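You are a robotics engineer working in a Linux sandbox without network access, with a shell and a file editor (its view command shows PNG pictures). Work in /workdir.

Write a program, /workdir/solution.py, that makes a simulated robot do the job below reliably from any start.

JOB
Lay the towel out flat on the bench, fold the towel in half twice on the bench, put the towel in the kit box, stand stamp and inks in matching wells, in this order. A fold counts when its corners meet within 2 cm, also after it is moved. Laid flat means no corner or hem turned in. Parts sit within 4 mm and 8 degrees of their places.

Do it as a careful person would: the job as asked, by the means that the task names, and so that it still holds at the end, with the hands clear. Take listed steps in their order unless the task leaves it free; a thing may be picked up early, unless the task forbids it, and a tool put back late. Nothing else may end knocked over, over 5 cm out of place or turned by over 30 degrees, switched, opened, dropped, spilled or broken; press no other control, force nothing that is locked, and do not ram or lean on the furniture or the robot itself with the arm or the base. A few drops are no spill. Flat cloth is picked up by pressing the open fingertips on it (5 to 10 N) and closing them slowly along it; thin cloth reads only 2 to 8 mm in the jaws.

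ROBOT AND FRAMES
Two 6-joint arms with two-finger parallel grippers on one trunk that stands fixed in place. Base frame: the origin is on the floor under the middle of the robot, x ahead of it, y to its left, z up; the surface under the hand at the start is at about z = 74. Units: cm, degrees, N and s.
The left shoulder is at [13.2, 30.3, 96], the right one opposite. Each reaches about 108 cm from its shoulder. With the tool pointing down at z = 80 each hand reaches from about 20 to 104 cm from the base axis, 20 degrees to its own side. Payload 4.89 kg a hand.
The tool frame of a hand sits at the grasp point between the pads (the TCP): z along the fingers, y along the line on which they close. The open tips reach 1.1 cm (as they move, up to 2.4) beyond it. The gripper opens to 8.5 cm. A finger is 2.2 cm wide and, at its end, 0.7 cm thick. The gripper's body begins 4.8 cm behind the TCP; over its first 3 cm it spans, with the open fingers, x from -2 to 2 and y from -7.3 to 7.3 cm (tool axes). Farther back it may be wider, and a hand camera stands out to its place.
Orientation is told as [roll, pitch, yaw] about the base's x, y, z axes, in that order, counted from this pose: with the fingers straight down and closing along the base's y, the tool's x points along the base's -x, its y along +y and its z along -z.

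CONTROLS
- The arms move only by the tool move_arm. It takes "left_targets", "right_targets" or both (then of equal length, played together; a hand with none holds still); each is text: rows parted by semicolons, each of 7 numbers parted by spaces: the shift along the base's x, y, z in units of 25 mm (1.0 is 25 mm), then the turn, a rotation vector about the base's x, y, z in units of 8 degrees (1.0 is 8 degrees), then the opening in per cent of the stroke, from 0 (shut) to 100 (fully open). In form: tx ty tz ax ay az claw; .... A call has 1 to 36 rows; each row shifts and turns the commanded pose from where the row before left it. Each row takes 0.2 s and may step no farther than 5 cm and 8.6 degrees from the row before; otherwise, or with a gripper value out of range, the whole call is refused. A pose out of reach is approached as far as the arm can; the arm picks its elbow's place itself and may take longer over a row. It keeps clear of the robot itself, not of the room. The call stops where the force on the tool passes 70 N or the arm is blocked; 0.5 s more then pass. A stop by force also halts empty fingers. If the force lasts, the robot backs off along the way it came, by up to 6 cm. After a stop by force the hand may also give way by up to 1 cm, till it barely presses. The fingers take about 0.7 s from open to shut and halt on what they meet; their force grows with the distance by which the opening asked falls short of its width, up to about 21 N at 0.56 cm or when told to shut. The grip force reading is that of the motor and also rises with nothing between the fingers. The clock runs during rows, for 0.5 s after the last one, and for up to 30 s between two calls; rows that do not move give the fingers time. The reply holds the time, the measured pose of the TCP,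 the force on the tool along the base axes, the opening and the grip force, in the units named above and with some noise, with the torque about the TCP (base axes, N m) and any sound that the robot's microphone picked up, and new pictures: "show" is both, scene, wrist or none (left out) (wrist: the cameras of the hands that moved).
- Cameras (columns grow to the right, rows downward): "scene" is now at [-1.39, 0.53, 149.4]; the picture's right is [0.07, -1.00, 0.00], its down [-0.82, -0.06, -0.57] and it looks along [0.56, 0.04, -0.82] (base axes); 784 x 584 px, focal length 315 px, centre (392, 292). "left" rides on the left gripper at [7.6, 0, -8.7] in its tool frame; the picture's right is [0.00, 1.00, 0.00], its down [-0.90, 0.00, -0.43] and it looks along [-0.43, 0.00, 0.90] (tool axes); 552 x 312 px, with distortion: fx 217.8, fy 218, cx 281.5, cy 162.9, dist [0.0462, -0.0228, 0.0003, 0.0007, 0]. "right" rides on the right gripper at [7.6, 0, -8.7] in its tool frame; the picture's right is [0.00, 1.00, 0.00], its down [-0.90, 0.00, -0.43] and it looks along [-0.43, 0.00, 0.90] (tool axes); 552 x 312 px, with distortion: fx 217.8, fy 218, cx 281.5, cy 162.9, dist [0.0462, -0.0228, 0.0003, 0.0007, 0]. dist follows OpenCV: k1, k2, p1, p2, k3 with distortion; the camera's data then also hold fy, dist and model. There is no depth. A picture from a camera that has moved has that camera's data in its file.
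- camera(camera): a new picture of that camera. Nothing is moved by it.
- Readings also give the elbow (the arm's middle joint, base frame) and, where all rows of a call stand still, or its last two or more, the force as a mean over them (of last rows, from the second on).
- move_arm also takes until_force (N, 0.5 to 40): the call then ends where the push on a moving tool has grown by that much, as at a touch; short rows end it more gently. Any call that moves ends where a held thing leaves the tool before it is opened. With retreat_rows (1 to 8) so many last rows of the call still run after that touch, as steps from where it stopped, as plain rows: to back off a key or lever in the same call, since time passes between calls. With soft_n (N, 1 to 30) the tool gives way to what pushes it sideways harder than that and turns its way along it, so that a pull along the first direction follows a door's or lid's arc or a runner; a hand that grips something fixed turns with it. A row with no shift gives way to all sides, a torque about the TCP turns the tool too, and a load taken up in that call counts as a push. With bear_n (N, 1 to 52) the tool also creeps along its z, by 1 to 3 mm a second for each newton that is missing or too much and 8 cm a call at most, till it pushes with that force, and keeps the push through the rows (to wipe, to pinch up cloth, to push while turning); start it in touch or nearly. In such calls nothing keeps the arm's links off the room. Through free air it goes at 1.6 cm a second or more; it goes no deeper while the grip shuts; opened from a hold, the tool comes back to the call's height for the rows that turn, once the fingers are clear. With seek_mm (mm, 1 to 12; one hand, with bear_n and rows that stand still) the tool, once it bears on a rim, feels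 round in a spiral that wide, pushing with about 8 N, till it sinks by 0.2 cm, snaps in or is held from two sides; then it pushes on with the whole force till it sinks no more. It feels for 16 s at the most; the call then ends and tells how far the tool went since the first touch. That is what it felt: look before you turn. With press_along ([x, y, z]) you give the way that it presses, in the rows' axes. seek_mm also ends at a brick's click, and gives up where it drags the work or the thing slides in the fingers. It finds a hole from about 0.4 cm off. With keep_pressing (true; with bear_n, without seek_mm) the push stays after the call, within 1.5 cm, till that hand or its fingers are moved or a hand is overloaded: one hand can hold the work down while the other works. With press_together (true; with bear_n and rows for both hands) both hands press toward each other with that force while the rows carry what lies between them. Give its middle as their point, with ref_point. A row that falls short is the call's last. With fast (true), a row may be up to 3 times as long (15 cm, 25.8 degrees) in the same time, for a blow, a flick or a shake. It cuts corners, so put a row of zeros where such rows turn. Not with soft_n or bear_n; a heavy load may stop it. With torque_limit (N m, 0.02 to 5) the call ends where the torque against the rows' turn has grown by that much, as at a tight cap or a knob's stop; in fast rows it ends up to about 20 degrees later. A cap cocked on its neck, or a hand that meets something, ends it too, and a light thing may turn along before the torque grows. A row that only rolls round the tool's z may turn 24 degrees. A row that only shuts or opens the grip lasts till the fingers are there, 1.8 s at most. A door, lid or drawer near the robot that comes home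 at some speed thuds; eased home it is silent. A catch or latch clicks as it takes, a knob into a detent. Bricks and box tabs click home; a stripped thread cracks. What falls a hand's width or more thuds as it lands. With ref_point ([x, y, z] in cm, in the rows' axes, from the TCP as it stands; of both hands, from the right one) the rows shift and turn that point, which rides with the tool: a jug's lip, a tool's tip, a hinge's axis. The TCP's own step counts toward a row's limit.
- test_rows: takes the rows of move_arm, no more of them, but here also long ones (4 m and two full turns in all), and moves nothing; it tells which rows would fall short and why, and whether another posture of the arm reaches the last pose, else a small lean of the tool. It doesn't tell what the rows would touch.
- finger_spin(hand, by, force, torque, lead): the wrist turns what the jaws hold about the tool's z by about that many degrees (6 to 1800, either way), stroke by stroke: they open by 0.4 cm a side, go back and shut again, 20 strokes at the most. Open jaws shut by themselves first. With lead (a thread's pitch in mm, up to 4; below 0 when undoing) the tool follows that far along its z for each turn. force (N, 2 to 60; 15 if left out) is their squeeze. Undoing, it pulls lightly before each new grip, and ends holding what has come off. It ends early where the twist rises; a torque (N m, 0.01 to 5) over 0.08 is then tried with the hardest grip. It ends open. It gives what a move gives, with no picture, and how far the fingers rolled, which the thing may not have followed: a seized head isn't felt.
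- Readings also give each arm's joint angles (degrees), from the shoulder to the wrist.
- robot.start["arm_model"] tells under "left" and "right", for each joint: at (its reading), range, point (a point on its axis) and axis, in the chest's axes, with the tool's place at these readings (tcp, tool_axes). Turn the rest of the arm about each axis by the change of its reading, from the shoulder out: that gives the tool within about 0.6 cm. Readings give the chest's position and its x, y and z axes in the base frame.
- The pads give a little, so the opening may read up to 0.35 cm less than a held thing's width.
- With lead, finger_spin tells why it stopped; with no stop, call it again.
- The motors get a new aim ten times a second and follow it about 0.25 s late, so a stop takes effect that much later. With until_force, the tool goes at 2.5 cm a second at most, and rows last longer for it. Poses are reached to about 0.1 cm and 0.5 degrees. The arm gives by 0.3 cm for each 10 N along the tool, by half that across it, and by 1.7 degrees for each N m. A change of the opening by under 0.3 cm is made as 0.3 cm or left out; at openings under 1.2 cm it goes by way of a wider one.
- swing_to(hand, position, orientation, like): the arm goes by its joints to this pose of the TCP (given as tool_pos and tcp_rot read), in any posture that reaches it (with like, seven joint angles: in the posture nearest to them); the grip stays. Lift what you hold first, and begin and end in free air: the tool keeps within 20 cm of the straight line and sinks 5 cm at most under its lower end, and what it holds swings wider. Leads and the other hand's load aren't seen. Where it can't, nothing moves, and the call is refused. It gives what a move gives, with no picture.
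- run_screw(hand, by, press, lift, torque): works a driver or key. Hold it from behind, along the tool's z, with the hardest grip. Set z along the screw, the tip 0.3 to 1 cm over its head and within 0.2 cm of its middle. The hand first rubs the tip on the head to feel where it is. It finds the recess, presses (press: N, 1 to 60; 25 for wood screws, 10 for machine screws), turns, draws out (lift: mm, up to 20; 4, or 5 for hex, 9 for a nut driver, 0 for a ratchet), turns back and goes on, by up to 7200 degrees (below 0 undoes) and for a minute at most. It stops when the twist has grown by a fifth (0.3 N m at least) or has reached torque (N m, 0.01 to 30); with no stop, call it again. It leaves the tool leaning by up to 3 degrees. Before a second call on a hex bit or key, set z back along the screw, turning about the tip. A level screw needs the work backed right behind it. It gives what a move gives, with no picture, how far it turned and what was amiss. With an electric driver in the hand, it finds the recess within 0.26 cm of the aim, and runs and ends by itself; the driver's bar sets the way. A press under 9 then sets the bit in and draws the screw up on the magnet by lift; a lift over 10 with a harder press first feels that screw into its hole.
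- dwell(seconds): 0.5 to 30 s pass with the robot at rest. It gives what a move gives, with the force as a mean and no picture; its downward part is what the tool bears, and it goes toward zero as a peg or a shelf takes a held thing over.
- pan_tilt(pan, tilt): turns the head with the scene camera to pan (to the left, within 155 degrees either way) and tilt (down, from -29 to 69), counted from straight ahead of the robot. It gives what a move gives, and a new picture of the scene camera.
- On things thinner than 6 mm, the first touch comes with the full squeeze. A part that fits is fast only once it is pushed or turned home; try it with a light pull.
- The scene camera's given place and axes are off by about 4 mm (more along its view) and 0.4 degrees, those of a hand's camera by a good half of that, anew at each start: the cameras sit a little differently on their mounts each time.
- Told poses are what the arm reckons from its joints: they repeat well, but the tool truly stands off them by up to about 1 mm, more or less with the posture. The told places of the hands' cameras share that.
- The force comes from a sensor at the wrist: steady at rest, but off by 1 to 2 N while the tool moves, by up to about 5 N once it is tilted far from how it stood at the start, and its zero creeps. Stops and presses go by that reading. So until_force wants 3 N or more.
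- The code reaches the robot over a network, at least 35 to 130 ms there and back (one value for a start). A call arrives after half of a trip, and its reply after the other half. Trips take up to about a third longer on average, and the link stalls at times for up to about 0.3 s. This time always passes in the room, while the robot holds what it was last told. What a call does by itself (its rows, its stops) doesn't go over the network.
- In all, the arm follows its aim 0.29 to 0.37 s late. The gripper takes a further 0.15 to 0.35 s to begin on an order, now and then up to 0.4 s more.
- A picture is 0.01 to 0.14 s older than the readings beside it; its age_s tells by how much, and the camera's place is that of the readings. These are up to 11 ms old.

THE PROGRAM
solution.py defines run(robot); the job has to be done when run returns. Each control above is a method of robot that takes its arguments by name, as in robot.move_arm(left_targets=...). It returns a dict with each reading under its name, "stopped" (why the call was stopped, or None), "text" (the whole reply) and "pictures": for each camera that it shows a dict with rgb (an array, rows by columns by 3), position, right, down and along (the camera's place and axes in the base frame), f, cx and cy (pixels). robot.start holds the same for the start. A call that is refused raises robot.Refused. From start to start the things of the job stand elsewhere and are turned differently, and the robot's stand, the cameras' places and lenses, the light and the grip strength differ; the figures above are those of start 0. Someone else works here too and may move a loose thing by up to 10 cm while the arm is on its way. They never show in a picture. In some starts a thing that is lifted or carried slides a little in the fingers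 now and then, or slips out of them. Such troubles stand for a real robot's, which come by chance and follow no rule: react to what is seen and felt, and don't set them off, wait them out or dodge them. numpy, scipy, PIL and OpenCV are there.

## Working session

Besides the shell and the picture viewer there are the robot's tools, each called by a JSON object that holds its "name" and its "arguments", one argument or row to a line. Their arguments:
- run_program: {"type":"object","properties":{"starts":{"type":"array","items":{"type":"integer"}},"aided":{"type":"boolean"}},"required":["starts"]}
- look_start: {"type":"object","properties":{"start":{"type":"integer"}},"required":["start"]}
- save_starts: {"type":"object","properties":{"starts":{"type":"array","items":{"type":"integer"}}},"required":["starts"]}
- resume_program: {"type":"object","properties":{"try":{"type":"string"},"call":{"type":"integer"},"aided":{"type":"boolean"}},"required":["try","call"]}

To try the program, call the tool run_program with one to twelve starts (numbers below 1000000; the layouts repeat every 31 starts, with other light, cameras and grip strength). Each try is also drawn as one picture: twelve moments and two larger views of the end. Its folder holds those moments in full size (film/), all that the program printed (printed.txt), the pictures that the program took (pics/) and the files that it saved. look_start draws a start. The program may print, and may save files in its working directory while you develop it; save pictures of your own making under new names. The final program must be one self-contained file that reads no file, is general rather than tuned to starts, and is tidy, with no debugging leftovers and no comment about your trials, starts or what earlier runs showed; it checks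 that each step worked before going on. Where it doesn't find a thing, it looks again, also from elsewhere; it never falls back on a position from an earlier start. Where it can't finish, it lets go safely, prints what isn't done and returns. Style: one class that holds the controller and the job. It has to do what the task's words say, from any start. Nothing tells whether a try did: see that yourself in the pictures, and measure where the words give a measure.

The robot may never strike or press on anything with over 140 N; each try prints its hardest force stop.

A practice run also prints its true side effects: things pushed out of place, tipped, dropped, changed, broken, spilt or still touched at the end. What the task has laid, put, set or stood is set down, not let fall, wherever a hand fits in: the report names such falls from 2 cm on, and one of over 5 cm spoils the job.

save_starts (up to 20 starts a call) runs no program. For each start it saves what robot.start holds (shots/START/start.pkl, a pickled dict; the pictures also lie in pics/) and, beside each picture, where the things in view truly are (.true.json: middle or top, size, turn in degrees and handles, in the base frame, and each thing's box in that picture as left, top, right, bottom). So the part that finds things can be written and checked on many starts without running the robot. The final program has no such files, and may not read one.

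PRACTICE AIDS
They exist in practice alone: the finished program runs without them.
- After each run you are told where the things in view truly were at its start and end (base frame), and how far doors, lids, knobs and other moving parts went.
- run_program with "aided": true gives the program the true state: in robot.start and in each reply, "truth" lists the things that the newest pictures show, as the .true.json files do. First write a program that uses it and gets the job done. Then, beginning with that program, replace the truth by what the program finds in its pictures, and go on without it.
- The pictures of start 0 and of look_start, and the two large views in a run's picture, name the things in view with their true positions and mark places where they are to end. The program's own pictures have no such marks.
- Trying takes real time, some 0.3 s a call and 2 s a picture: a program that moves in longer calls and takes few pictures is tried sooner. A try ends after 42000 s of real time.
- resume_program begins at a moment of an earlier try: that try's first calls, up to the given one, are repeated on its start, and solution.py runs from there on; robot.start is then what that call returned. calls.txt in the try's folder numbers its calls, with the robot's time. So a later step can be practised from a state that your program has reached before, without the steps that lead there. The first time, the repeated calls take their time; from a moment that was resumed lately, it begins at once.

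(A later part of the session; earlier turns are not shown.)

```bash
cd /workdir && cat src/50_towel_hold.py
```

```text
    # ------------------------------------------------------------------ handling cloth

    def plan_grips(self, tips, bite=BITES[0], held=None):
        """The best way to pinch a tip with each of these hands, beside those `held`; or None."""
        options = {hand: list(self.grips_on(hand, tip, bite)) for hand, tip in tips.items()}
        options.update({hand: [grip] for hand, grip in (held or {}).items()})
        return self.cheapest(options, bite + 0.8)

    def grips_on(self, hand, tip, bite):
        """The ways to pinch a tip that leave the wrist free to turn it as far as planned.

        One finger stands on the cloth and the other sweeps the tip toward it.
        """
        now, hem = self.pose(hand)[3], tip.hem
        for swing in (0, 15, -15, 30, -30, 42, -42):
            out = self.toward(self.heading(tip.out) + swing)
            across, turns, slant = self.leftward(out), np.zeros(2), 0.0
            if hem:
                slant = np.clip(np.degrees(np.arcsin(SIDE[hand] * out @ hem.left)), 0, 60)
                turns += hem.turn + self.wrap(self.heading(hem.out) - self.heading(out))
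                turns[1] += hem.way * SIDE[hand] * slant
            inset = 2.2 * np.sin(np.radians(swing)) * min(abs(swing) / 45, 1)
            middle = tip.point + inset * across - (bite - 0.8) / 2 * out
            for pose in self.stances(hand, middle, out, 2.0, bite + 0.8):
                twist = abs(self.posture(hand, pose).twist + turns).max()
                if twist < WRIST_RANGE:
                    cost = (abs(swing) / 30 + (np.hypot(*pose[4:6]) / 30) ** 2 + twist / 600
                            + abs(pose[3] - now) / 900)
                    yield SimpleNamespace(pose=pose, out=out, bite=bite, cost=cost, tip=tip, slant=slant,
                                          hung_yaw=pose[3] + turns[0], last_yaw=pose[3] + turns[1])

    def was_laid(self, tip):
        return any(self.gap(tip.point, place) < 6.5 for place in self.laid)

    def stances(self, hand, middle, out, roll, opening, ways=(1,)):
        """The poses that set both fingertips on the bench round a point, one further `out`.

        They lean across the jaws, away from the arm's base (way 1) or toward it (way -1).
        """
        feet = middle + np.outer((-1, 0, 1), (opening / 2 + 0.4) * out)
        if self.footing(feet) < 1.7:
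            return
        outward = self.leftward(out)
        outward *= np.sign(outward @ (middle - self.arms[hand].base[:2]))
        for yaw, way in product(self.heading(out) + np.array([-90, 90]), ways):
            lean, across = 0 if way > 0 else 7, way * outward
            while lean < MAX_LEAN:
                heel = min(lean / 12, 1.0) * across
                pose = self.at(middle + heel, BENCH_Z, yaw, lean * across - roll * out)
                easy = self.comfortable(hand, self.shifted(pose, z=BENCH_Z + 2))
                if easy and self.headroom(pose, opening) > 0.5:
                    yield self.unwound(hand, pose)
                lean += 7 if easy or way < 0 or not lean else 2

    def close_up(self, grips):
        """For each hand, a closer look at the tip that it is about to pinch."""
        poses = {hand: self.viewpoint(hand, grip.tip.point - grip.tip.out, 22, [grip.pose[3]])
                 for hand, grip in grips.items()}
        self.travel(poses, over=BENCH_Z + 8, opening=STROKE)
        return {hand: self.same_tip(self.silhouette([self.picture(hand)], grip.tip.point, 13, 0.07),
                                    grip.tip) for hand, grip in grips.items()}

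    def same_tip(self, shape, tip, within=4.0):
        """A tip seen before, moved to where a closer view shows it."""
        tips = [other for other in (self.tips_of(shape) if shape else [])
                if self.gap(other.point, tip.point) < within and other.out @ tip.out > 0.2]
        if not tips:
            raise RuntimeError("the towel is not where it was")
        same = min(tips, key=lambda other: other.blunt + self.gap(other.point, tip.point) / 3)
        return self.changed(tip, point=same.point, out=tip.out if same.out @ tip.out > 0.85 else same.out)

    def pinch(self, grips, thickness=0.0):
        """Press the open fingertips on the cloth and shut them, the inner one staying in place."""
        self.touch_down({hand: grip.pose for hand, grip in grips.items()},
                        {hand: grip.bite + 0.8 for hand, grip in grips.items()})
        force, rows = (10, 10) if thickness else (8, 7)
        self.stroke({hand: grip.out for hand, grip in grips.items()}, 0.0, force, (4, rows, 3),
                    thickness)
        self.lift(grips, 1.5, step=1.0)

    def touch_down(self, poses, openings):
        """Bring the hands over these poses and lower each until its fingertips rest there."""
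        self.opening.update(openings)
        self.travel({hand: self.shifted(pose, z=BENCH_Z + 2.8) for hand, pose in poses.items()},
                    over=BENCH_Z + 9)
        self.settle(poses)

    def settle(self, poses):
        for hand, pose in poses.items():
            self.move({hand: [self.shifted(pose, z=BENCH_Z - 1.2)]}, step=0.4, ease=1, until_force=3.5)

    def stroke(self, ways, opening, force, timing, thickness=0.0):
        """Bear on the cloth and move the jaws, one finger staying put and one going its way.

        `timing` counts the rows before, during and after the jaws' motion.
        """
        before, during, after = timing
        rows = {}
        for hand, way in ways.items():
            widths = np.linspace(self.opening[hand], opening, during + 1)
            widths = np.pad(widths, (before, after), "edge")
            shifts = widths / 2 - 0.005 * (-1) ** np.arange(len(widths))
            sinking = self.shortening(np.maximum(widths, widths[0]))
            changes = np.column_stack([np.outer(shifts, way), -sinking, 0 * widths,
                                       -np.outer(self.roll_over(thickness, widths), way)])
            rows[hand] = self.rows_along(hand, self.pose(hand) + changes - changes[0])
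            rows[hand][:, 6] = 100 * widths[1:] / STROKE
            self.opening[hand] = opening
        stopped = self.send(rows, bear_n=force)["stopped"]
        if stopped and during > 3 and any(abs(self.width(hand) - opening) > 1.2 for hand in ways):
            self.opening.update({hand: self.width(hand) for hand in ways})
            self.stroke(ways, opening, force, (before, during - 2, after), thickness)

    @staticmethod
    def roll_over(step, opening):
        """The roll that sets the outer fingertip lower than the inner one by this step."""
        return np.minimum(np.degrees(step / (opening + 0.7)), 16 * abs(step))

    @staticmethod
    def shortening(opening):
        """How far the fingertips draw back as the jaws open."""
        return 1.3 * (np.maximum(opening, 0) / STROKE) ** 2.5

    def lift(self, hands, by, **options):
        return self.move({hand: [self.raised(self.pose(hand), by)] for hand in hands}, **options)

    def holding(self):
        return [hand for hand in HANDS if self.opening[hand] == 0 and self.width(hand) > 0.06]

    def carry(self, paths, **options):
        """A move with cloth in the hands, which must still be there afterwards."""
        self.go(paths, **options)
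        if set(paths) - set(self.holding()):
            raise RuntimeError("the towel slipped from a hand")

    def laying_pose(self, hand, point, z, yaw, out):
        """A pose for setting an edge down with the fingers sloping along the cloth."""
        other, now = OTHER[hand], self.posture(hand, self.pose(hand)).twist
        beside = self.shifted(self.risen(other, z), point - self.pose(hand)[:2], z)
        for slope in (35, 28, 20, 10, 0):
            pose = self.leaned(hand, self.at(point, z, yaw, -slope * out))
            twist = now + self.wrap(self.posture(hand, pose).twist - now)
            excess = twist - np.clip(twist, -WRIST_RANGE, WRIST_RANGE)
            pose[3] -= excess
            if (abs(excess) < 12 and not self.posture(hand, pose).cramped
                    and not self.overhang(hand, self.shifted(pose, 2.5 * out))
                    and self.room_between({hand: pose, other: beside}) > ARM_GAP
                    and min(self.headroom(self.shifted(pose, by), 1.6) for by in (0, 2 * out)) > 0.7):
                break
        return pose

    def release(self, outs, draw=3.5):
        """Open the hands and draw them out from under the cloth."""
        self.set_jaws(outs, 1.6)
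        poses = {hand: self.pose(hand) for hand in outs}
        self.move({hand: [self.shifted(pose, (draw - 1) * outs[hand], pose[2] + 0.5),
                          self.shifted(pose, draw * outs[hand], pose[2] + 3),
                          self.at(pose[:2] + draw * outs[hand], BENCH_Z + 8, pose[3])]
                   for hand, pose in poses.items()}, step=2.5)
        self.shake_off(outs)

    def release_corners(self, hem, ahead):
        """Let go of two laid corners; one whose tip is doubled under is left standing."""
        outs = {hand: self.toward(self.pose(hand)[3] + 90) for hand in HANDS}
        outs = {hand: hem.way * np.sign(out @ ahead) * out for hand, out in outs.items()}
        self.laid = [self.pose(hand)[:2] + 1.3 * outs[hand] for hand in HANDS]
        tucked = [hand for hand in HANDS if self.width(hand) > DOUBLED and hem.way == hem.side]
        if tucked:
            self.move({hand: [self.at(self.pose(hand)[:2] + 0.7 * outs[hand], BENCH_Z + 0.5,
                                      self.pose(hand)[3])] for hand in tucked})
        self.release({hand: out * (hand not in tucked) for hand, out in outs.items()})

    def shake_off(self, hands):
        """Open wide before rising, so that no cloth stays draped on a finger."""
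        self.set_jaws(hands, STROKE)
        self.lift(hands, 5)

    def put_down(self):
        """Lower whatever cloth is held onto the bench and take the hands away."""
        poses = {hand: self.pose(hand) for hand in self.holding()}
        if any(pose[2] > BENCH_Z + (20 if self.elbow_room(pose[:2]) > 22 else 5) for pose in poses.values()):
            self.heap(max(poses, key=self.width))
        elif poses:
            self.move({hand: [self.shifted(pose, z=max(self.ground(pose, 3.0), BENCH_Z) + 3)]
                       for hand, pose in poses.items()}, step=3.0)
        self.set_jaws(HANDS, 3.0)
        self.move({hand: [self.risen(hand, BENCH_Z + 8)] for hand in HANDS})
        self.shake_off(HANDS)

    def heap(self, hand):
        """Carry the towel in one hand to the nearest free part of the bench, and lower it there."""
        pose, points = self.risen(hand, BENCH_Z + 52), self.bench.grid.points[..., :2]
        cost = np.linalg.norm(points - pose[:2], axis=2)
        cost += 9 * np.maximum(16 - np.minimum(self.bench.clear, self.bench.inside), 0)
        for arm in (self.arms["left"], self.arms[hand]):
            cost += 9 * np.maximum(abs(np.linalg.norm(points - arm.base[:2], axis=2) - 65) - 25, 0)
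        self.towel_near = points.reshape(-1, 2)[cost.argmin()]
        path = [pose, *(self.at(self.towel_near, z, pose[3]) for z in (pose[2], BENCH_Z + 4))]
        self.set_jaws([OTHER[hand]], STROKE)
        self.make_way(hand, path)
        self.move({hand: path}, step=3.0, ease=6)

    # ------------------------------------------------------------------ laying the towel flat

    def lay_flat(self):
        """Work on the towel until its outline is the whole rectangle, and give that outline.

        What is folded on top is scooped outward; what is tucked under comes on top when the
        towel is turned over.
        """
        areas, tolerance = [], 0.95
        for _ in range(30):
            try:
                shape = self.find_towel()
                if self.lies_open(shape):
                    shape, flat = self.smooth_out(shape, tolerance)
                    if flat:
                        return self.square_up(shape)
                    tolerance = min(tolerance + 0.05, 1.3)
                areas.append(shape.area)
                stuck = len(areas) > 4 and max(areas[-4:]) < 1.03 * max(areas[:-4])
                pairs = [] if stuck and shape.area < 0.9 * TOWEL_AREA else self.likely_pairs(shape)
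                if (pairs and pairs[0].doubt < 3 and not self.best_pair(pairs[:1])
                        and any(self.tug(shape, tip) for tip in pairs[0].ends)):
                    continue
                grips = self.best_pair(pairs)
                if grips:
                    self.spread(grips)
                else:
                    areas = []
                    self.draw_out(shape)
            except RuntimeError:
                self.put_down()
        raise RuntimeError("the towel would not lie flat")

    def lies_open(self, shape):
        sides, corners = self.misfit(shape, TOWEL_SHORT, TOWEL_LONG)
        return sides < 3.6 and corners < 4.2

    def draw_out(self, shape):
        """Take the likeliest corner in the left hand and trail the towel out from it."""
        def cost(grip):
            return (grip.tip.angle / 30 + 0.3 * grip.cost + 2 * self.misses_at(grip.tip)
                    - self.gap(grip.tip.point, shape.centre) / 8)

        grips = [grip for tip in self.tips_of(shape) if self.clearance(tip.point) > 1.5
                 for grip in self.grips_on("left", tip, BITES[0])]
        if grips:
            self.take({"left": min(grips, key=cost)}, (3.4, 4.2, 5.4))
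            self.trail()
        else:
            self.fetch(shape)

    def fetch(self, shape):
        """Take the towel by its middle and set it down where its corners can be got at."""
        grips = [SimpleNamespace(hand=hand, pose=pose, out=out, bite=6.0)
                 for hand in HANDS for out in self.toward(np.arange(0, 180, 30)).T
                 for pose in self.stances(hand, shape.centre, out, 0.0, 6.8)]
        grip = min(grips, key=lambda grip: np.hypot(*grip.pose[4:6]) + abs(grip.pose[3]) / 30, default=None)
        if grip is None:
            raise RuntimeError("the towel is out of reach")
        self.make_way(grip.hand, [grip.pose, self.raised(grip.pose, 45)])
        self.pinch({grip.hand: grip})
        self.lift([grip.hand], 45, step=3.0)
        self.put_down()

    def misses_at(self, tip):
        return sum(self.gap(tip.point, point) < 3 for point in self.misses)

    def take(self, grips, bites=BITES):
        """Look closely and pinch, again where a hand gets no firm hold.  Gives the grips made."""
        held = {}
        for bite in bites:
            self.misses += [grip.tip.point for hand, grip in grips.items() if hand not in held]
            tips = self.close_up({hand: grip for hand, grip in grips.items() if hand not in held})
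            grips = self.plan_grips(tips, bite, held) or self.plan_grips(
                {hand: self.changed(tip, point=tip.point - tip.out) for hand, tip in tips.items()}, bite, held)
            if grips is None:
                self.misses += 3 * [tip.point for tip in tips.values()]
                break
            self.pinch({hand: grips[hand] for hand in tips})
            held = {hand: grip for hand, grip in grips.items() if self.width(hand) > FIRM}
            if len(held) == len(grips):
                self.misses = []
                return grips
            self.release({hand: grip.out for hand, grip in grips.items() if hand not in held})
        raise RuntimeError("a corner could not be pinched")

    def trail(self):
        """Let the towel hang from the left hand, then lay it in a line toward the right one."""
        def merit(line):
            spans = {hand: np.linalg.norm(line - arm.base[:2], axis=1)
                     for hand, arm in self.arms.items()}
            room = np.minimum(self.clearance(line), self.on_bench(line) + 1) - TRAIL_WIDTHS
            return 0.25 * self.gap(line[0], line[-1]) + min(
                2, room.min(), 90 - spans["left"][0], 95 - spans["left"][-1], 95 - spans["right"][-1])

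        heads = [self.on_site(ahead, left) for ahead in (-9, -4, 1, 6) for left in (-29, -25, -21)]
        ways = [length * self.toward(self.site.angle + turn)
                for turn in (90, 80, 100, 70, 110, 60, 50) for length in (57, 52, 46)]
        tail, *_, head = max((np.linspace(head + way, head, len(TRAIL_WIDTHS))
                              for way in ways for head in heads), key=merit)
        start = self.pose("left")
        yaw = start[3] + np.clip(self.wrap(self.heading(head - tail) + 90 - start[3], 180), -60, 60)
        yaw = np.clip(yaw, -130, 110)
        high = BENCH_Z + TOWEL_DIAGONAL + 8
        rise = [self.shifted(start, z=high), self.at(tail, high, yaw), self.at(tail, high - 8, yaw)]
        self.make_way("left", rise + [self.at(head, BENCH_Z + 1.5, yaw)])
        self.carry({"left": rise}, step=4.0, ease=6)
        self.carry({"left": [self.at(head, BENCH_Z + 1.5, yaw)]}, step=3.0, ease=5)
        self.release({"left": self.unit(head - tail)})
        self.towel_near, self.laid = self.site.centre, [head]

    def plan_pair(self, tips, way):
        """Grips on the two ends of what may be a hem, to lay it near or far; or None."""
        left = self.unit(tips["left"].point - tips["right"].point)
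        ahead = -self.leftward(left)
        side = FAR if (tips["left"].out + tips["right"].out) @ ahead > 0 else NEAR
        hem = SimpleNamespace(left=left, out=side * ahead, side=side, way=way,
                              turn=self.wrap(self.heading(self.site.left) - self.heading(left)))
        return self.plan_grips({hand: self.changed(tip, hem=hem) for hand, tip in tips.items()})

    def doubt(self, shape, first, second):
        """How unlikely two tips are to be the ends of a long hem or, less useful, of a diagonal."""
        span, share = self.gap(first.point, second.point), shape.area / TOWEL_AREA
        beside = (shape.outline - first.point) @ self.leftward(self.unit(second.point - first.point))
        as_hem = (max(TOWEL_LONG - 4 - span, 3 * (span - TOWEL_LONG - 0.5), 0) / 4
                  + max(min(beside.max(), -beside.min()) - 3, 0) / (16 if share > 0.5 else 6)
                  + 1.6 * (0.7 - self.runs_with_weave(shape, first.point, second.point))
                  + 2 * (share < 0.33))
        as_diagonal = 1.7 + 2 * (share > 0.5) + max(TOWEL_DIAGONAL - 7 - span, 0) / 4
        return min(as_hem, as_diagonal) + sum(0.8 * tip.blunt + 0.2 * self.misses_at(tip)
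                                              for tip in (first, second))

    def likely_pairs(self, shape):
        """Pairs of tips to spread the towel by, the most promising first; rather not those just laid."""
        pairs, wide_open = [], shape.area > 0.65 * TOWEL_AREA
        for ends in combinations([tip for tip in self.tips_of(shape) if tip.angle < 147], 2):
            first, second = (tip.point for tip in ends)
            if (self.gap(first, second) > TOWEL_SHORT + 3
                    or wide_open and abs((first - second) @ self.site.left) > TOWEL_SHORT - 2):
                nearness = (shape.centre - (first + second) / 2) @ self.site.ahead
                doubt = self.doubt(shape, *ends) + wide_open * nearness / 20
                pairs.append(SimpleNamespace(ends=ends, doubt=doubt + 1.5 * all(map(self.was_laid, ends))))
        return sorted(pairs, key=lambda pair: pair.doubt)

    def best_pair(self, pairs):
        """Grips on the most promising pair of tips that the hands can take; or None."""
        best, least = None, 4.5
        for pair in pairs:
            for left, right in permutations(pair.ends):
                if pair.doubt > least or self.unit(left.point - right.point) @ self.site.left < -0.2:
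                    continue
                grips = self.plan_pair({"left": left, "right": right}, NEAR)
                if grips:
                    cost = pair.doubt + 0.1 * sum(grip.cost for grip in grips.values())
                    if cost < least:
                        best, least = grips, cost
        return best

    def tug(self, shape, tip):
        """Draw a tip toward the site if no hand has room or reach for it.  True if that was done."""
        reach = min(self.gap(tip.point, arm.base) for arm in self.arms.values())
        if (self.elbow_room(tip.point + tip.out) > 3 and reach < 95) or self.misses_at(tip) > 1:
            return False
        self.misses.append(tip.point)
        way = self.unit(self.site.centre - tip.point)
        for depth, share, hand in product((13, 9), (0.0, 0.5, 1.0), HANDS):
            track = tip.point + depth * self.unit((1 - share) * way - share * tip.out) + np.outer((0, 6), way)
            if (cv2.pointPolygonTest(np.float32(shape.outline), tuple(track[0]), True) > 3
                    and self.elbow_room(track).min() > 3 and self.shove({hand: track})):
                return True
        return False

    def tauten(self, most, shares):
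        """Draw the hands apart until the cloth pulls.  Gives the span at which it is just taut."""
        across = (self.pose("left") - self.pose("right"))[:2]
        extra = most * self.unit(across) - across
        self.move({hand: [self.shifted(self.pose(hand), SIDE[hand] * share * extra)]
                   for hand, share in shares.items()},
                  step=0.4 * max(shares.values()) ** 1.5, ease=1, until_force=3)
        return self.gap(*map(self.pose, HANDS)) - 1.2

    def spread(self, grips):
        """Hang the towel from two corners, pull it taut, and lay it on the site."""
        grips = self.take(grips)
        hem, starts = grips["left"].tip.hem, {hand: self.pose(hand) for hand in HANDS}
        span = self.gap(*starts.values()) - 1.5
        aside, paths = min(span - TOWEL_LONG + 5, 0) / 2, {}
        for hand, grip in grips.items():
            hung = self.at(self.on_site(0, aside + SIDE[hand] * span / 2), BENCH_Z, grip.hung_yaw)
            paths[hand] = self.arc(starts[hand], hung, ((0.2, 20), (1, TOWEL_SHORT + 4)))
        self.carry(paths, step=3.5, ease=6)
        span = self.tauten(TOWEL_DIAGONAL, {"left": 1.0, "right": 0.0})
        if self.holding() == ["left"] or (span < TOWEL_SHORT and len(self.holding()) == 2):
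            self.set_jaws(["right"], STROKE)
            self.trail()
            return
        berth = self.berth(grips, span)
        self.fling(grips, span, berth)
        for hand, grip in grips.items():
            places = berth.middle + SIDE[hand] * np.outer(np.arange(span / 2, 12, -0.5), berth.left)
            out = -self.toward(self.heading(berth.ahead) - SIDE[hand] * grip.slant)
            place = next((place for place in places if self.elbow_room(place + 3 * out) > 2.6), places[-1])
            last = self.laying_pose(hand, place, BENCH_Z + 1.0, grip.last_yaw + berth.turn, out)
            free = self.clearance(np.linspace(self.pose(hand), last, 12)[4:]).min() > 2.0
            paths[hand] = self.arc(self.pose(hand), last, ((0.89, 3.0) if free else (1, 8.0), (1, 1.0)))
        self.carry(paths, step=2.5, ease=3)
        self.release_corners(hem, berth.ahead)
        self.towel_near = self.site.centre
        if span < TOWEL_LONG and hem.side == FAR:
            self.iron([SimpleNamespace(point=place, size=1.0, out=self.unit(SIDE[hand] * berth.left - berth.ahead))
                       for hand, place in zip(HANDS, self.laid)])

    def berth(self, grips, span):
        """Where to lay the line between the hands: a hem on the site, a diagonal where it has room."""
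        def placed(drop, turn=0, ahead=0, left=0):
            angle = self.site.angle + turn
            return SimpleNamespace(middle=self.on_site(ahead, left) + (PAD_SHORT - drop) * self.toward(angle),
                                   ahead=self.toward(angle), left=self.toward(angle + 90), turn=turn, drop=drop)

        def trouble(berth):
            margins = []
            for hand, grip in grips.items():
                tips = berth.middle + [SIDE[hand] * (span / 2 + 2.5) * berth.left,
                                       SIDE[hand] * 9 * berth.left + berth.drop * berth.ahead]
                twist = self.posture(hand, self.at(tips[0], BENCH_Z, 0.0)).twist + grip.last_yaw + berth.turn
                margins += [*self.elbow_room(tips) - 4, (WRIST_RANGE - abs(twist)) / 2,
                            *0.6 * (102 - np.linalg.norm(tips - self.arms[hand].base[:2], axis=1))]
            return np.exp(-0.6 * np.array(margins)).sum() + abs(berth.turn) / 60

        if span < TOWEL_LONG:
            return placed(TOWEL_SHORT - 2.2)
        return min((placed(TOWEL_AREA / TOWEL_DIAGONAL, *change)
                    for change in product(range(-28, 15, 7), range(-6, 10, 3), range(-6, 10, 3))), key=trouble)

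    def fling(self, grips, span, berth):
        """Swing the hanging towel out and back down, so that its free hem lands trailing."""
        reach = min(berth.drop + 6.5, self.bench.depth - 8 - berth.middle @ self.bench.back)
        paths = {}
        for hand, grip in grips.items():
            place = berth.middle + reach * berth.ahead + SIDE[hand] * (span - 0.6) / 2 * berth.left
            farthest = self.allowed(hand, self.at(place, BENCH_Z + berth.drop + 4.3, grip.hung_yaw + berth.turn))
            paths[hand] = [self.raised(self.shifted(farthest, ahead * berth.ahead), up) for ahead, up in FLING]
        self.carry({hand: path[:1] for hand, path in paths.items()}, step=3.0, ease=5)
        self.play({hand: self.pose(hand) + path[1:] - path[0] for hand, path in paths.items()},
                  [1] * (len(FLING) - 1), fast=True)
```

```bash
cd /workdir && cat src/40_towel_see.py src/55_smooth.py
```

```text
    # ------------------------------------------------------------------ seeing the towel

    def cloth_layers(self, picture):
        """The picture repainted in three layers: what is not wood, what surely is, and the stripes."""
        rgb = cv2.GaussianBlur(picture.rgb, (0, 0), 0.9)
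        warmth = self.warmth(rgb)
        calm = cv2.GaussianBlur(warmth, (0, 0), 1.0)
        wood = ndimage.binary_erosion(calm > WOOD_WARMTH - 0.11)
        seeds = np.int32(wood + 2 * ndimage.binary_erosion(calm < WOOD_WARMTH - 0.28))
        relief = np.dstack([100 + 350 * warmth, 120 * np.log(rgb[..., 2] + 30) - 430, 0 * warmth])
        labels = cv2.watershed(np.uint8(np.clip(relief, 0, 255)), seeds)[1:-1, 1:-1]
        cloth = np.pad((labels == 2) + 0.5 * (labels < 0), 1, mode="edge")
        layers = np.float32(np.dstack([cloth, wood, np.log(picture.rgb[..., 0] + 10)]))
        return self.changed(picture, rgb=layers)

    def silhouette(self, pictures, near, half, cell):
        """The towel's outline from above, and where it runs out of sight; None if it isn't seen."""
        grid = self.grid_around(near, half, cell, BENCH_Z + 0.25)
        inside = self.on_bench(grid.points)
        cloth, weights, weave = 0.0, 0.0, 0.0
        for picture in pictures:
            layers, valid = self.sample(self.cloth_layers(picture), grid.points)
            top = np.uint8(inside > 3.5)
            wood = cv2.findNonZero(np.uint8(valid & (layers[..., 1] > 0.5) & (inside > -4)))
            if wood is not None:
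                cv2.fillConvexPoly(top, cv2.convexHull(wood), 1)
            ray = grid.points - picture.position
            weight = valid * ray[..., 2] ** 4 / (ray ** 2).sum(axis=2) ** 4
            cloth += weight * layers[..., 0] * top
            weights += weight
            weave += weight * self.weave_of(layers, cell)
        mask = ndimage.binary_fill_holes(self.largest(self.tidied(cloth > 0.5 * weights, 1, 1)))
        area = mask.sum() * cell ** 2
        if area < 0.7 * half:
            return None
        contour = max(cv2.findContours(np.uint8(mask), cv2.RETR_EXTERNAL, cv2.CHAIN_APPROX_NONE)[0],
                      key=len)[:, 0, ::-1]
        outline = self.evened(grid.origin + cell * contour)
        unseen = np.pad(weights[1:-1, 1:-1] == 0, 1, constant_values=True)
        unseen = np.float32(ndimage.binary_dilation(unseen, iterations=4))
        return SimpleNamespace(outline=outline, cut=self.read(grid, unseen, outline) > 0, area=area,
                               centre=grid.points[mask][:, :2].mean(axis=0), grid=grid,
                               pictures=pictures,
                               weave=ndimage.gaussian_filter(weave, 1.5 / cell))

    def weave_of(self, layers, cell):
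        """Which way the stripes run, as complex numbers whose phase is four times their angle."""
        slope = np.dstack(np.gradient(cv2.GaussianBlur(layers[..., 2], (0, 0), 0.2 / cell))) @ [1, 1j]
        within = cv2.erode(np.uint8(layers[..., 0] > 0.5), self.disc(round(0.9 / cell)))
        return within * abs(slope) * np.exp(4j * np.angle(slope))

    def runs_with_weave(self, shape, start, end):
        """Near 1 if the stripes beside a line follow it all the way, as by an uncovered hem."""
        line, aside = np.linspace(start, end, 24)[3:-3], self.leftward(self.unit(end - start))
        weave = self.read(shape.grid, shape.weave, [line + 2.5 * aside, line - 2.5 * aside])
        agreement = weave * np.exp(-4j * np.radians(self.heading(end - start)))
        return float((agreement.real / (abs(weave) + 0.03 * abs(weave).max() + 1e-30)).mean(axis=1).max())

    @staticmethod
    def evened(contour):
        """A closed contour, smoothed, running anticlockwise in even steps."""
        if cv2.contourArea(np.float32(contour), oriented=True) < 0:
            contour = contour[::-1]
        contour = ndimage.gaussian_filter1d(contour, 1.0, axis=0, mode="wrap")
        contour = np.vstack([contour, contour[0]])
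        way = np.concatenate([[0], np.cumsum(np.linalg.norm(np.diff(contour, axis=0), axis=1))])
        steps = np.arange(0, way[-1], OUTLINE_STEP)
        return np.column_stack([np.interp(steps, way, column) for column in contour.T])

    def tips_of(self, shape):
        """The points of an outline, each with its outward way and how like a corner it is."""
        def arms(length):
            count = round(length / OUTLINE_STEP)
            return (self.unit(np.roll(shape.outline, sign * count, axis=0) - shape.outline)
                    for sign in (1, -1))

        def angles(length):
            back, on = arms(length)
            return np.degrees(np.arctan2(*back.T[::-1]) - np.arctan2(*on.T[::-1])) % 360

        angle = (angles(1.4) + angles(3.0)) / 2
        out = self.unit(np.subtract(*arms(3.0)) @ [[0, 1], [-1, 0]])
        span = round(5 / OUTLINE_STEP)
        peaks = ((angle == ndimage.minimum_filter1d(angle, span, mode="wrap")) & (angle < 160)
                 & ~ndimage.maximum_filter1d(shape.cut, span, mode="wrap"))
        return [SimpleNamespace(point=shape.outline[i], out=out[i], angle=angle[i], hem=None,
                                blunt=np.clip((0.6 * angle[i] + 0.4 * wide - 100) / 25, 0, 3))
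                for i, wide in zip(np.flatnonzero(peaks), angles(8.0)[peaks])]

    def look_at(self, target, distance, yaws=(-90, 0, 90)):
        """A picture of a place on the bench, by the left hand unless that is far from it."""
        spans = {hand: self.gap(target, self.arms[hand].base) for hand in HANDS}
        hand = "left" if 30 < spans["left"] < max(85, spans["right"] + 8) else "right"
        self.travel({hand: self.viewpoint(hand, target, distance, yaws)}, opening=STROKE)
        return self.picture(hand)

    def find_towel(self, distance=52):
        """The whole outline of the towel, from as many pictures as that takes."""
        near = self.towel_near
        for _ in range(2):
            pictures, target = [], near + [0.0, (distance - 36) / 2]
            for _ in range(4):
                pictures.append(self.look_at(target, distance))
                shape = self.silhouette(pictures, near, 55, 0.15)
                if shape is None or shape.cut.sum() < 4:
                    break
                hidden = shape.outline[shape.cut]
                worst = max(hidden, key=lambda p: min(self.gap(p, one.position) for one in pictures))
                target = 0.7 * worst + 0.3 * shape.centre
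            if shape is not None:
                self.towel_near = shape.centre
                return shape
            near = self.map_room().towel
        raise RuntimeError("the towel was not found")

    def overhead(self, hand, point, yaw):
        """The pose whose camera stands straight above a point, or as nearly as the arm allows."""
        outward = self.unit(point - self.arms[hand].base[:2])
        for strain in range(50):
            pose = self.at(point, 0.0, yaw, 3 * min(strain, 12) * outward)
            pose[:3] = np.append(point - max(strain - 12, 0) * outward, BENCH_Z + 25)
            pose[:3] -= self.turn_of(pose).apply(CAMERA_MOUNT)
            if self.posture(hand, pose).spare > 1.2:
                break
        return pose

    def scan(self, shape):
        """An outline seen anew from above its corners, where raised cloth can't hide a gap."""
        pictures, hands_at = [], self.pose("left")[:2] + self.pose("right")[:2]
        for pair in sorted(self.corners_of(shape).values(),
                           key=lambda pair: self.gap(pair["left"].point + pair["right"].point, hands_at)):
            self.travel({hand: self.overhead(hand, corner.point + corner.aside, self.site.angle - 90 * SIDE[hand])
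                         for hand, corner in pair.items()}, opening=STROKE)
            pictures += map(self.picture, HANDS)
        return self.completed(pictures, shape.centre)

    def completed(self, pictures, near):
        """The outline in these close pictures, helped out by further ones where they miss a part."""
        shape = self.silhouette(pictures, near, 40, 0.1)
        if shape and not shape.cut.any():
            return shape
        shape = self.find_towel()
        return self.silhouette(pictures + shape.pictures, shape.centre, 40, 0.1) or shape

    def box_round(self, shape):
        """The rectangle along an outline's sides, anticlockwise from far left, and its flaws."""
        outline = shape.outline
        rough = self.evened_corners(cv2.boxPoints(cv2.minAreaRect(np.float32(outline))))
        sides = []
        for start, end in zip(rough, np.roll(rough, -1, axis=0)):
            along = self.unit(end - start)
            way, depth = ((outline - start) @ np.column_stack([along, self.leftward(along)])).T
            own = outline[(way > 3) & (way < self.gap(start, end) - 3) & (depth < depth.max() / 2)]
            if len(own) < 10:
                return None
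            sides.append(cv2.fitLine(np.float32(own), cv2.DIST_HUBER, 0.2, 0.01, 0.01).reshape(2, 2))
        corners = np.array([self.crossing(sides[i - 1], sides[i]) for i in range(4)])
        far_left = (corners - shape.centre) @ (self.site.ahead + self.site.left)
        corners = np.roll(corners, -far_left.argmax(), axis=0)
        strays = [cv2.pointPolygonTest(np.float32(corners), tuple(point), True) for point in outline]
        return SimpleNamespace(
            corners=corners, sides=np.linalg.norm(np.roll(corners, -1, axis=0) - corners, axis=1),
            missing=np.array([np.linalg.norm(outline - corner, axis=1).min() for corner in corners]),
            stray=np.abs(strays).max())

    @staticmethod
    def evened_corners(corners):
        return corners if cv2.contourArea(corners, oriented=True) > 0 else corners[::-1]

    @staticmethod
    def crossing(first, second):
        """Where two lines, each a direction and a point, meet."""
        way = np.linalg.lstsq(np.column_stack([first[0], -second[0]]), second[1] - first[1],
                              rcond=None)[0]
        return np.array(first[1] + way[0] * first[0], float)

    def corners_of(self, shape):
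        """The corners of the rectangle round an outline, as tips by side and by hand."""
        box, corners = self.box_round(shape), {NEAR: {}, FAR: {}}
        if box is None:
            raise RuntimeError("the towel has lost its shape")
        for rank, (side, hand) in enumerate(((FAR, "left"), (NEAR, "left"),
                                             (NEAR, "right"), (FAR, "right"))):
            before, point, after = box.corners[(rank + np.arange(-1, 2)) % 4]
            aside, ahead = self.unit(point - np.roll([before, after], rank, axis=0))
            corners[side][hand] = SimpleNamespace(point=point, aside=aside, ahead=ahead,
                                                  out=self.unit(aside + ahead), hem=None,
                                                  size=box.missing[rank])
        return corners

    def misfit(self, shape, deep, wide):
        """How far an outline is from a rectangle of this size on the site: in sides, in corners."""
        box = self.box_round(shape)
        if box is None:
            return np.inf, np.inf
        return abs(box.sides - [deep, wide, deep, wide]).max(), max(box.stray, box.missing.max())


    # ------------------------------------------------------------------ smoothing

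    def smooth_out(self, shape, tolerance):
        """Sweep out turned edges while that helps.  Gives the outline, and whether it is flat."""
        if not self.well_placed(shape) and self.slide(shape):
            shape = self.find_towel()
        totals = [np.inf, np.inf]
        while True:
            shape = self.scan(shape)
            if not self.lies_open(shape):
                return shape, False
            flaws = [flaw for flaw in self.flaws_of(shape) if flaw.size > 0.75]
            flat = all(flaw.size < tolerance for flaw in flaws)
            totals.append(sum(flaw.size for flaw in flaws))
            if not flaws or totals[-1] > 0.8 * totals[-2 if flat else -3]:
                return shape, flat
            self.iron(flaws)

    def square_up(self, shape):
        """Stretch the shorter diagonal of a towel that is pulled askew.  Gives its new outline."""
        for _ in range(3):
            corners = self.box_round(shape).corners
            short, long = sorted((corners[[0, 2]], corners[[1, 3]]), key=lambda ends: self.gap(*ends))
            skew, way = self.gap(*long) - self.gap(*short), self.unit(short[0] - short[1])
            if skew < 0.6 or not any(
                    self.shove({hand: end + SIDE[hand] * np.outer([-inset, 0.45 + 0.4 * skew - inset], way)
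                                for hand, end in zip(HANDS, short)}, rows=5) for inset in (4.5, 8, 12)):
                break
            shape = self.scan(shape)
        return shape

    def well_placed(self, shape):
        """Whether an open towel lies clear on the bench, with room for the hands at its corners."""
        room = min(self.clearance(shape.outline).min(), self.on_bench(shape.outline).min() - 1)
        return self.gap(shape.centre, self.site.centre) < 1.5 or (
            room > 1.0 and all(self.plan_pair(pair, -side) for side, pair in self.corners_of(shape).items()))

    def flaws_of(self, shape):
        """Where an open towel's corners and sides should end, which way, and how much they lack."""
        box = self.box_round(shape)
        lacks = np.maximum(np.tile([TOWEL_SHORT, TOWEL_LONG], 2) - box.sides - 0.6, 0)
        for i, (corner, size) in enumerate(zip(box.corners, box.missing)):
            along = self.unit(box.corners[i - 3] - corner)
            out = -self.leftward(along)
            crease = shape.outline[np.linalg.norm(shape.outline - corner, axis=1) < 1.1 * size + 0.1]
            yield SimpleNamespace(point=corner, size=size,
                                  out=self.unit(corner - crease.mean(axis=0) + 0.3 * (out - along)))
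            way, notch = ((shape.outline - corner) @ np.column_stack([along, -out])).T
            lack = np.interp(way, [0, box.sides[i]], [lacks[i - 1], lacks[i - 3]])
            ends = np.linspace(5, box.sides[i] - 5, 3 + i % 2)
            for first, last in zip(ends, ends[1:]):
                own = (way > first) & (way < last) & (notch < 12)
                worst = np.argmax(np.where(own, notch - 0.05 * abs(way - (first + last) / 2), -np.inf))
                yield SimpleNamespace(point=corner + way[worst] * along + lack[worst] * out, out=out,
                                      size=0.7 * (notch[worst] + lack[worst]))

    def pressings(self, hand, points):
        """The ways for the shut fingertips to go from point to point on the bench without turning."""
        now, heading = self.pose(hand)[3], self.heading(points[1] - points[0])
        lean = 1.05 * max((self.leaned(hand, self.at(point, BENCH_Z + 2, 0.0))[4:6] for point in points),
                          key=np.linalg.norm)
        for turn in (-90, 90, 0, 180):
            pose = self.unwound(hand, self.at(points[0], BENCH_Z, heading + turn, lean))
            pose[2] += abs(self.turn_of(pose).as_matrix()[2, :2]) @ FINGERTIP_HALVES
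            last = self.shifted(pose, points[1] - points[0])
            if all(self.comfortable(hand, end, 0.4) and self.headroom(end, 0.0) > 0.6
                   for end in (pose, last)):
                yield SimpleNamespace(pose=pose, last=last,
                                      cost=(turn % 180 == 0) + abs(pose[3] - now) / 300)

    def iron(self, flaws):
        """Share flaws out between the hands, and work on two at a time where there is room."""
        queues = {hand: [] for hand in HANDS}
        for flaw in flaws:
            leftish = (flaw.point - self.site.centre) @ self.site.left > 0
            for hand in HANDS if leftish else HANDS[::-1]:
                stands = list(self.ironing_stands(hand, flaw))
                if stands:
                    queues[hand].append(stands)
                    break
        while any(queues.values()):
            options = {hand: queue[0] for hand, queue in queues.items() if queue}
            stands = self.cheapest(options, STROKE) or self.cheapest(dict([options.popitem()]), STROKE)
            self.iron_at(stands)
            for hand in stands:
                queues[hand].pop(0)

    def ironing_stands(self, hand, flaw):
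        """The poses in which a hand's wide open fingers straddle a turned edge."""
        crease, behind = flaw.point - flaw.size * flaw.out, max(3.7 - flaw.size, flaw.size - 1.2)
        for swing in (0, 20, -20, 38, -38):
            out = self.toward(self.heading(flaw.out) + swing)
            for pose in self.stances(hand, crease - behind * out, out, 0.0, 6.0):
                cost = abs(swing) + np.hypot(*pose[4:6]) + abs(pose[3] - self.pose(hand)[3]) / 30
                yield SimpleNamespace(pose=pose, out=out, cost=cost, flaw=flaw)

    def iron_at(self, stands):
        """Pin the cloth with one finger, and sweep it outward with the other."""
        roll = self.roll_over(-HOVER, 1.2)
        self.touch_down({hand: stand.pose - [*3.0 * stand.out, 0, 0, *roll * stand.out]
                         for hand, stand in stands.items()}, dict.fromkeys(stands, 1.2))
        self.stroke({hand: stand.out for hand, stand in stands.items()}, 7.2, 5, (1, 8, 4), -HOVER)
        self.lift(stands, 7, step=1.5, opening=STROKE)

    def slide(self, shape):
        """Press on both ends of the open towel and slide it onto the site.  False if it can't."""
        corners = self.box_round(shape).corners
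        middle, left = corners.mean(axis=0), self.unit([1, 1, -1, -1] @ corners)
        leading = np.sign((self.site.centre - middle) @ self.site.ahead)
        for lead, half in product((9 * leading, 0, -9 * leading), (18, 13)):
            if self.shove({hand: [middle - lead * self.leftward(left) + SIDE[hand] * half * left,
                                  self.on_site(lead, SIDE[hand] * half)] for hand in HANDS}):
                self.laid = [self.on_site(*np.array([-self.leftward(left), left]) @ (place - middle))
                             for place in self.laid]
                self.towel_near = self.site.centre
                return True
        return False

    def shove(self, tracks, rows=13):
        """Press shut fingertips on the cloth and slide them from point to point, if the arms can."""
        stands = self.cheapest({hand: list(self.pressings(hand, track)) for hand, track in tracks.items()}, 0.0)
        if stands:
            self.travel({hand: self.raised(stand.pose, 0.9) for hand, stand in stands.items()},
                        over=BENCH_Z + 8, opening=0.0)
            self.play({hand: self.pose(hand) + np.outer([0, 1, 1], stand.last - stand.pose)
                       for hand, stand in stands.items()}, [4, rows, 1], bear_n=4, press_along=[0, 0, -1])
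            self.lift(stands, 7)
        return bool(stands)
```

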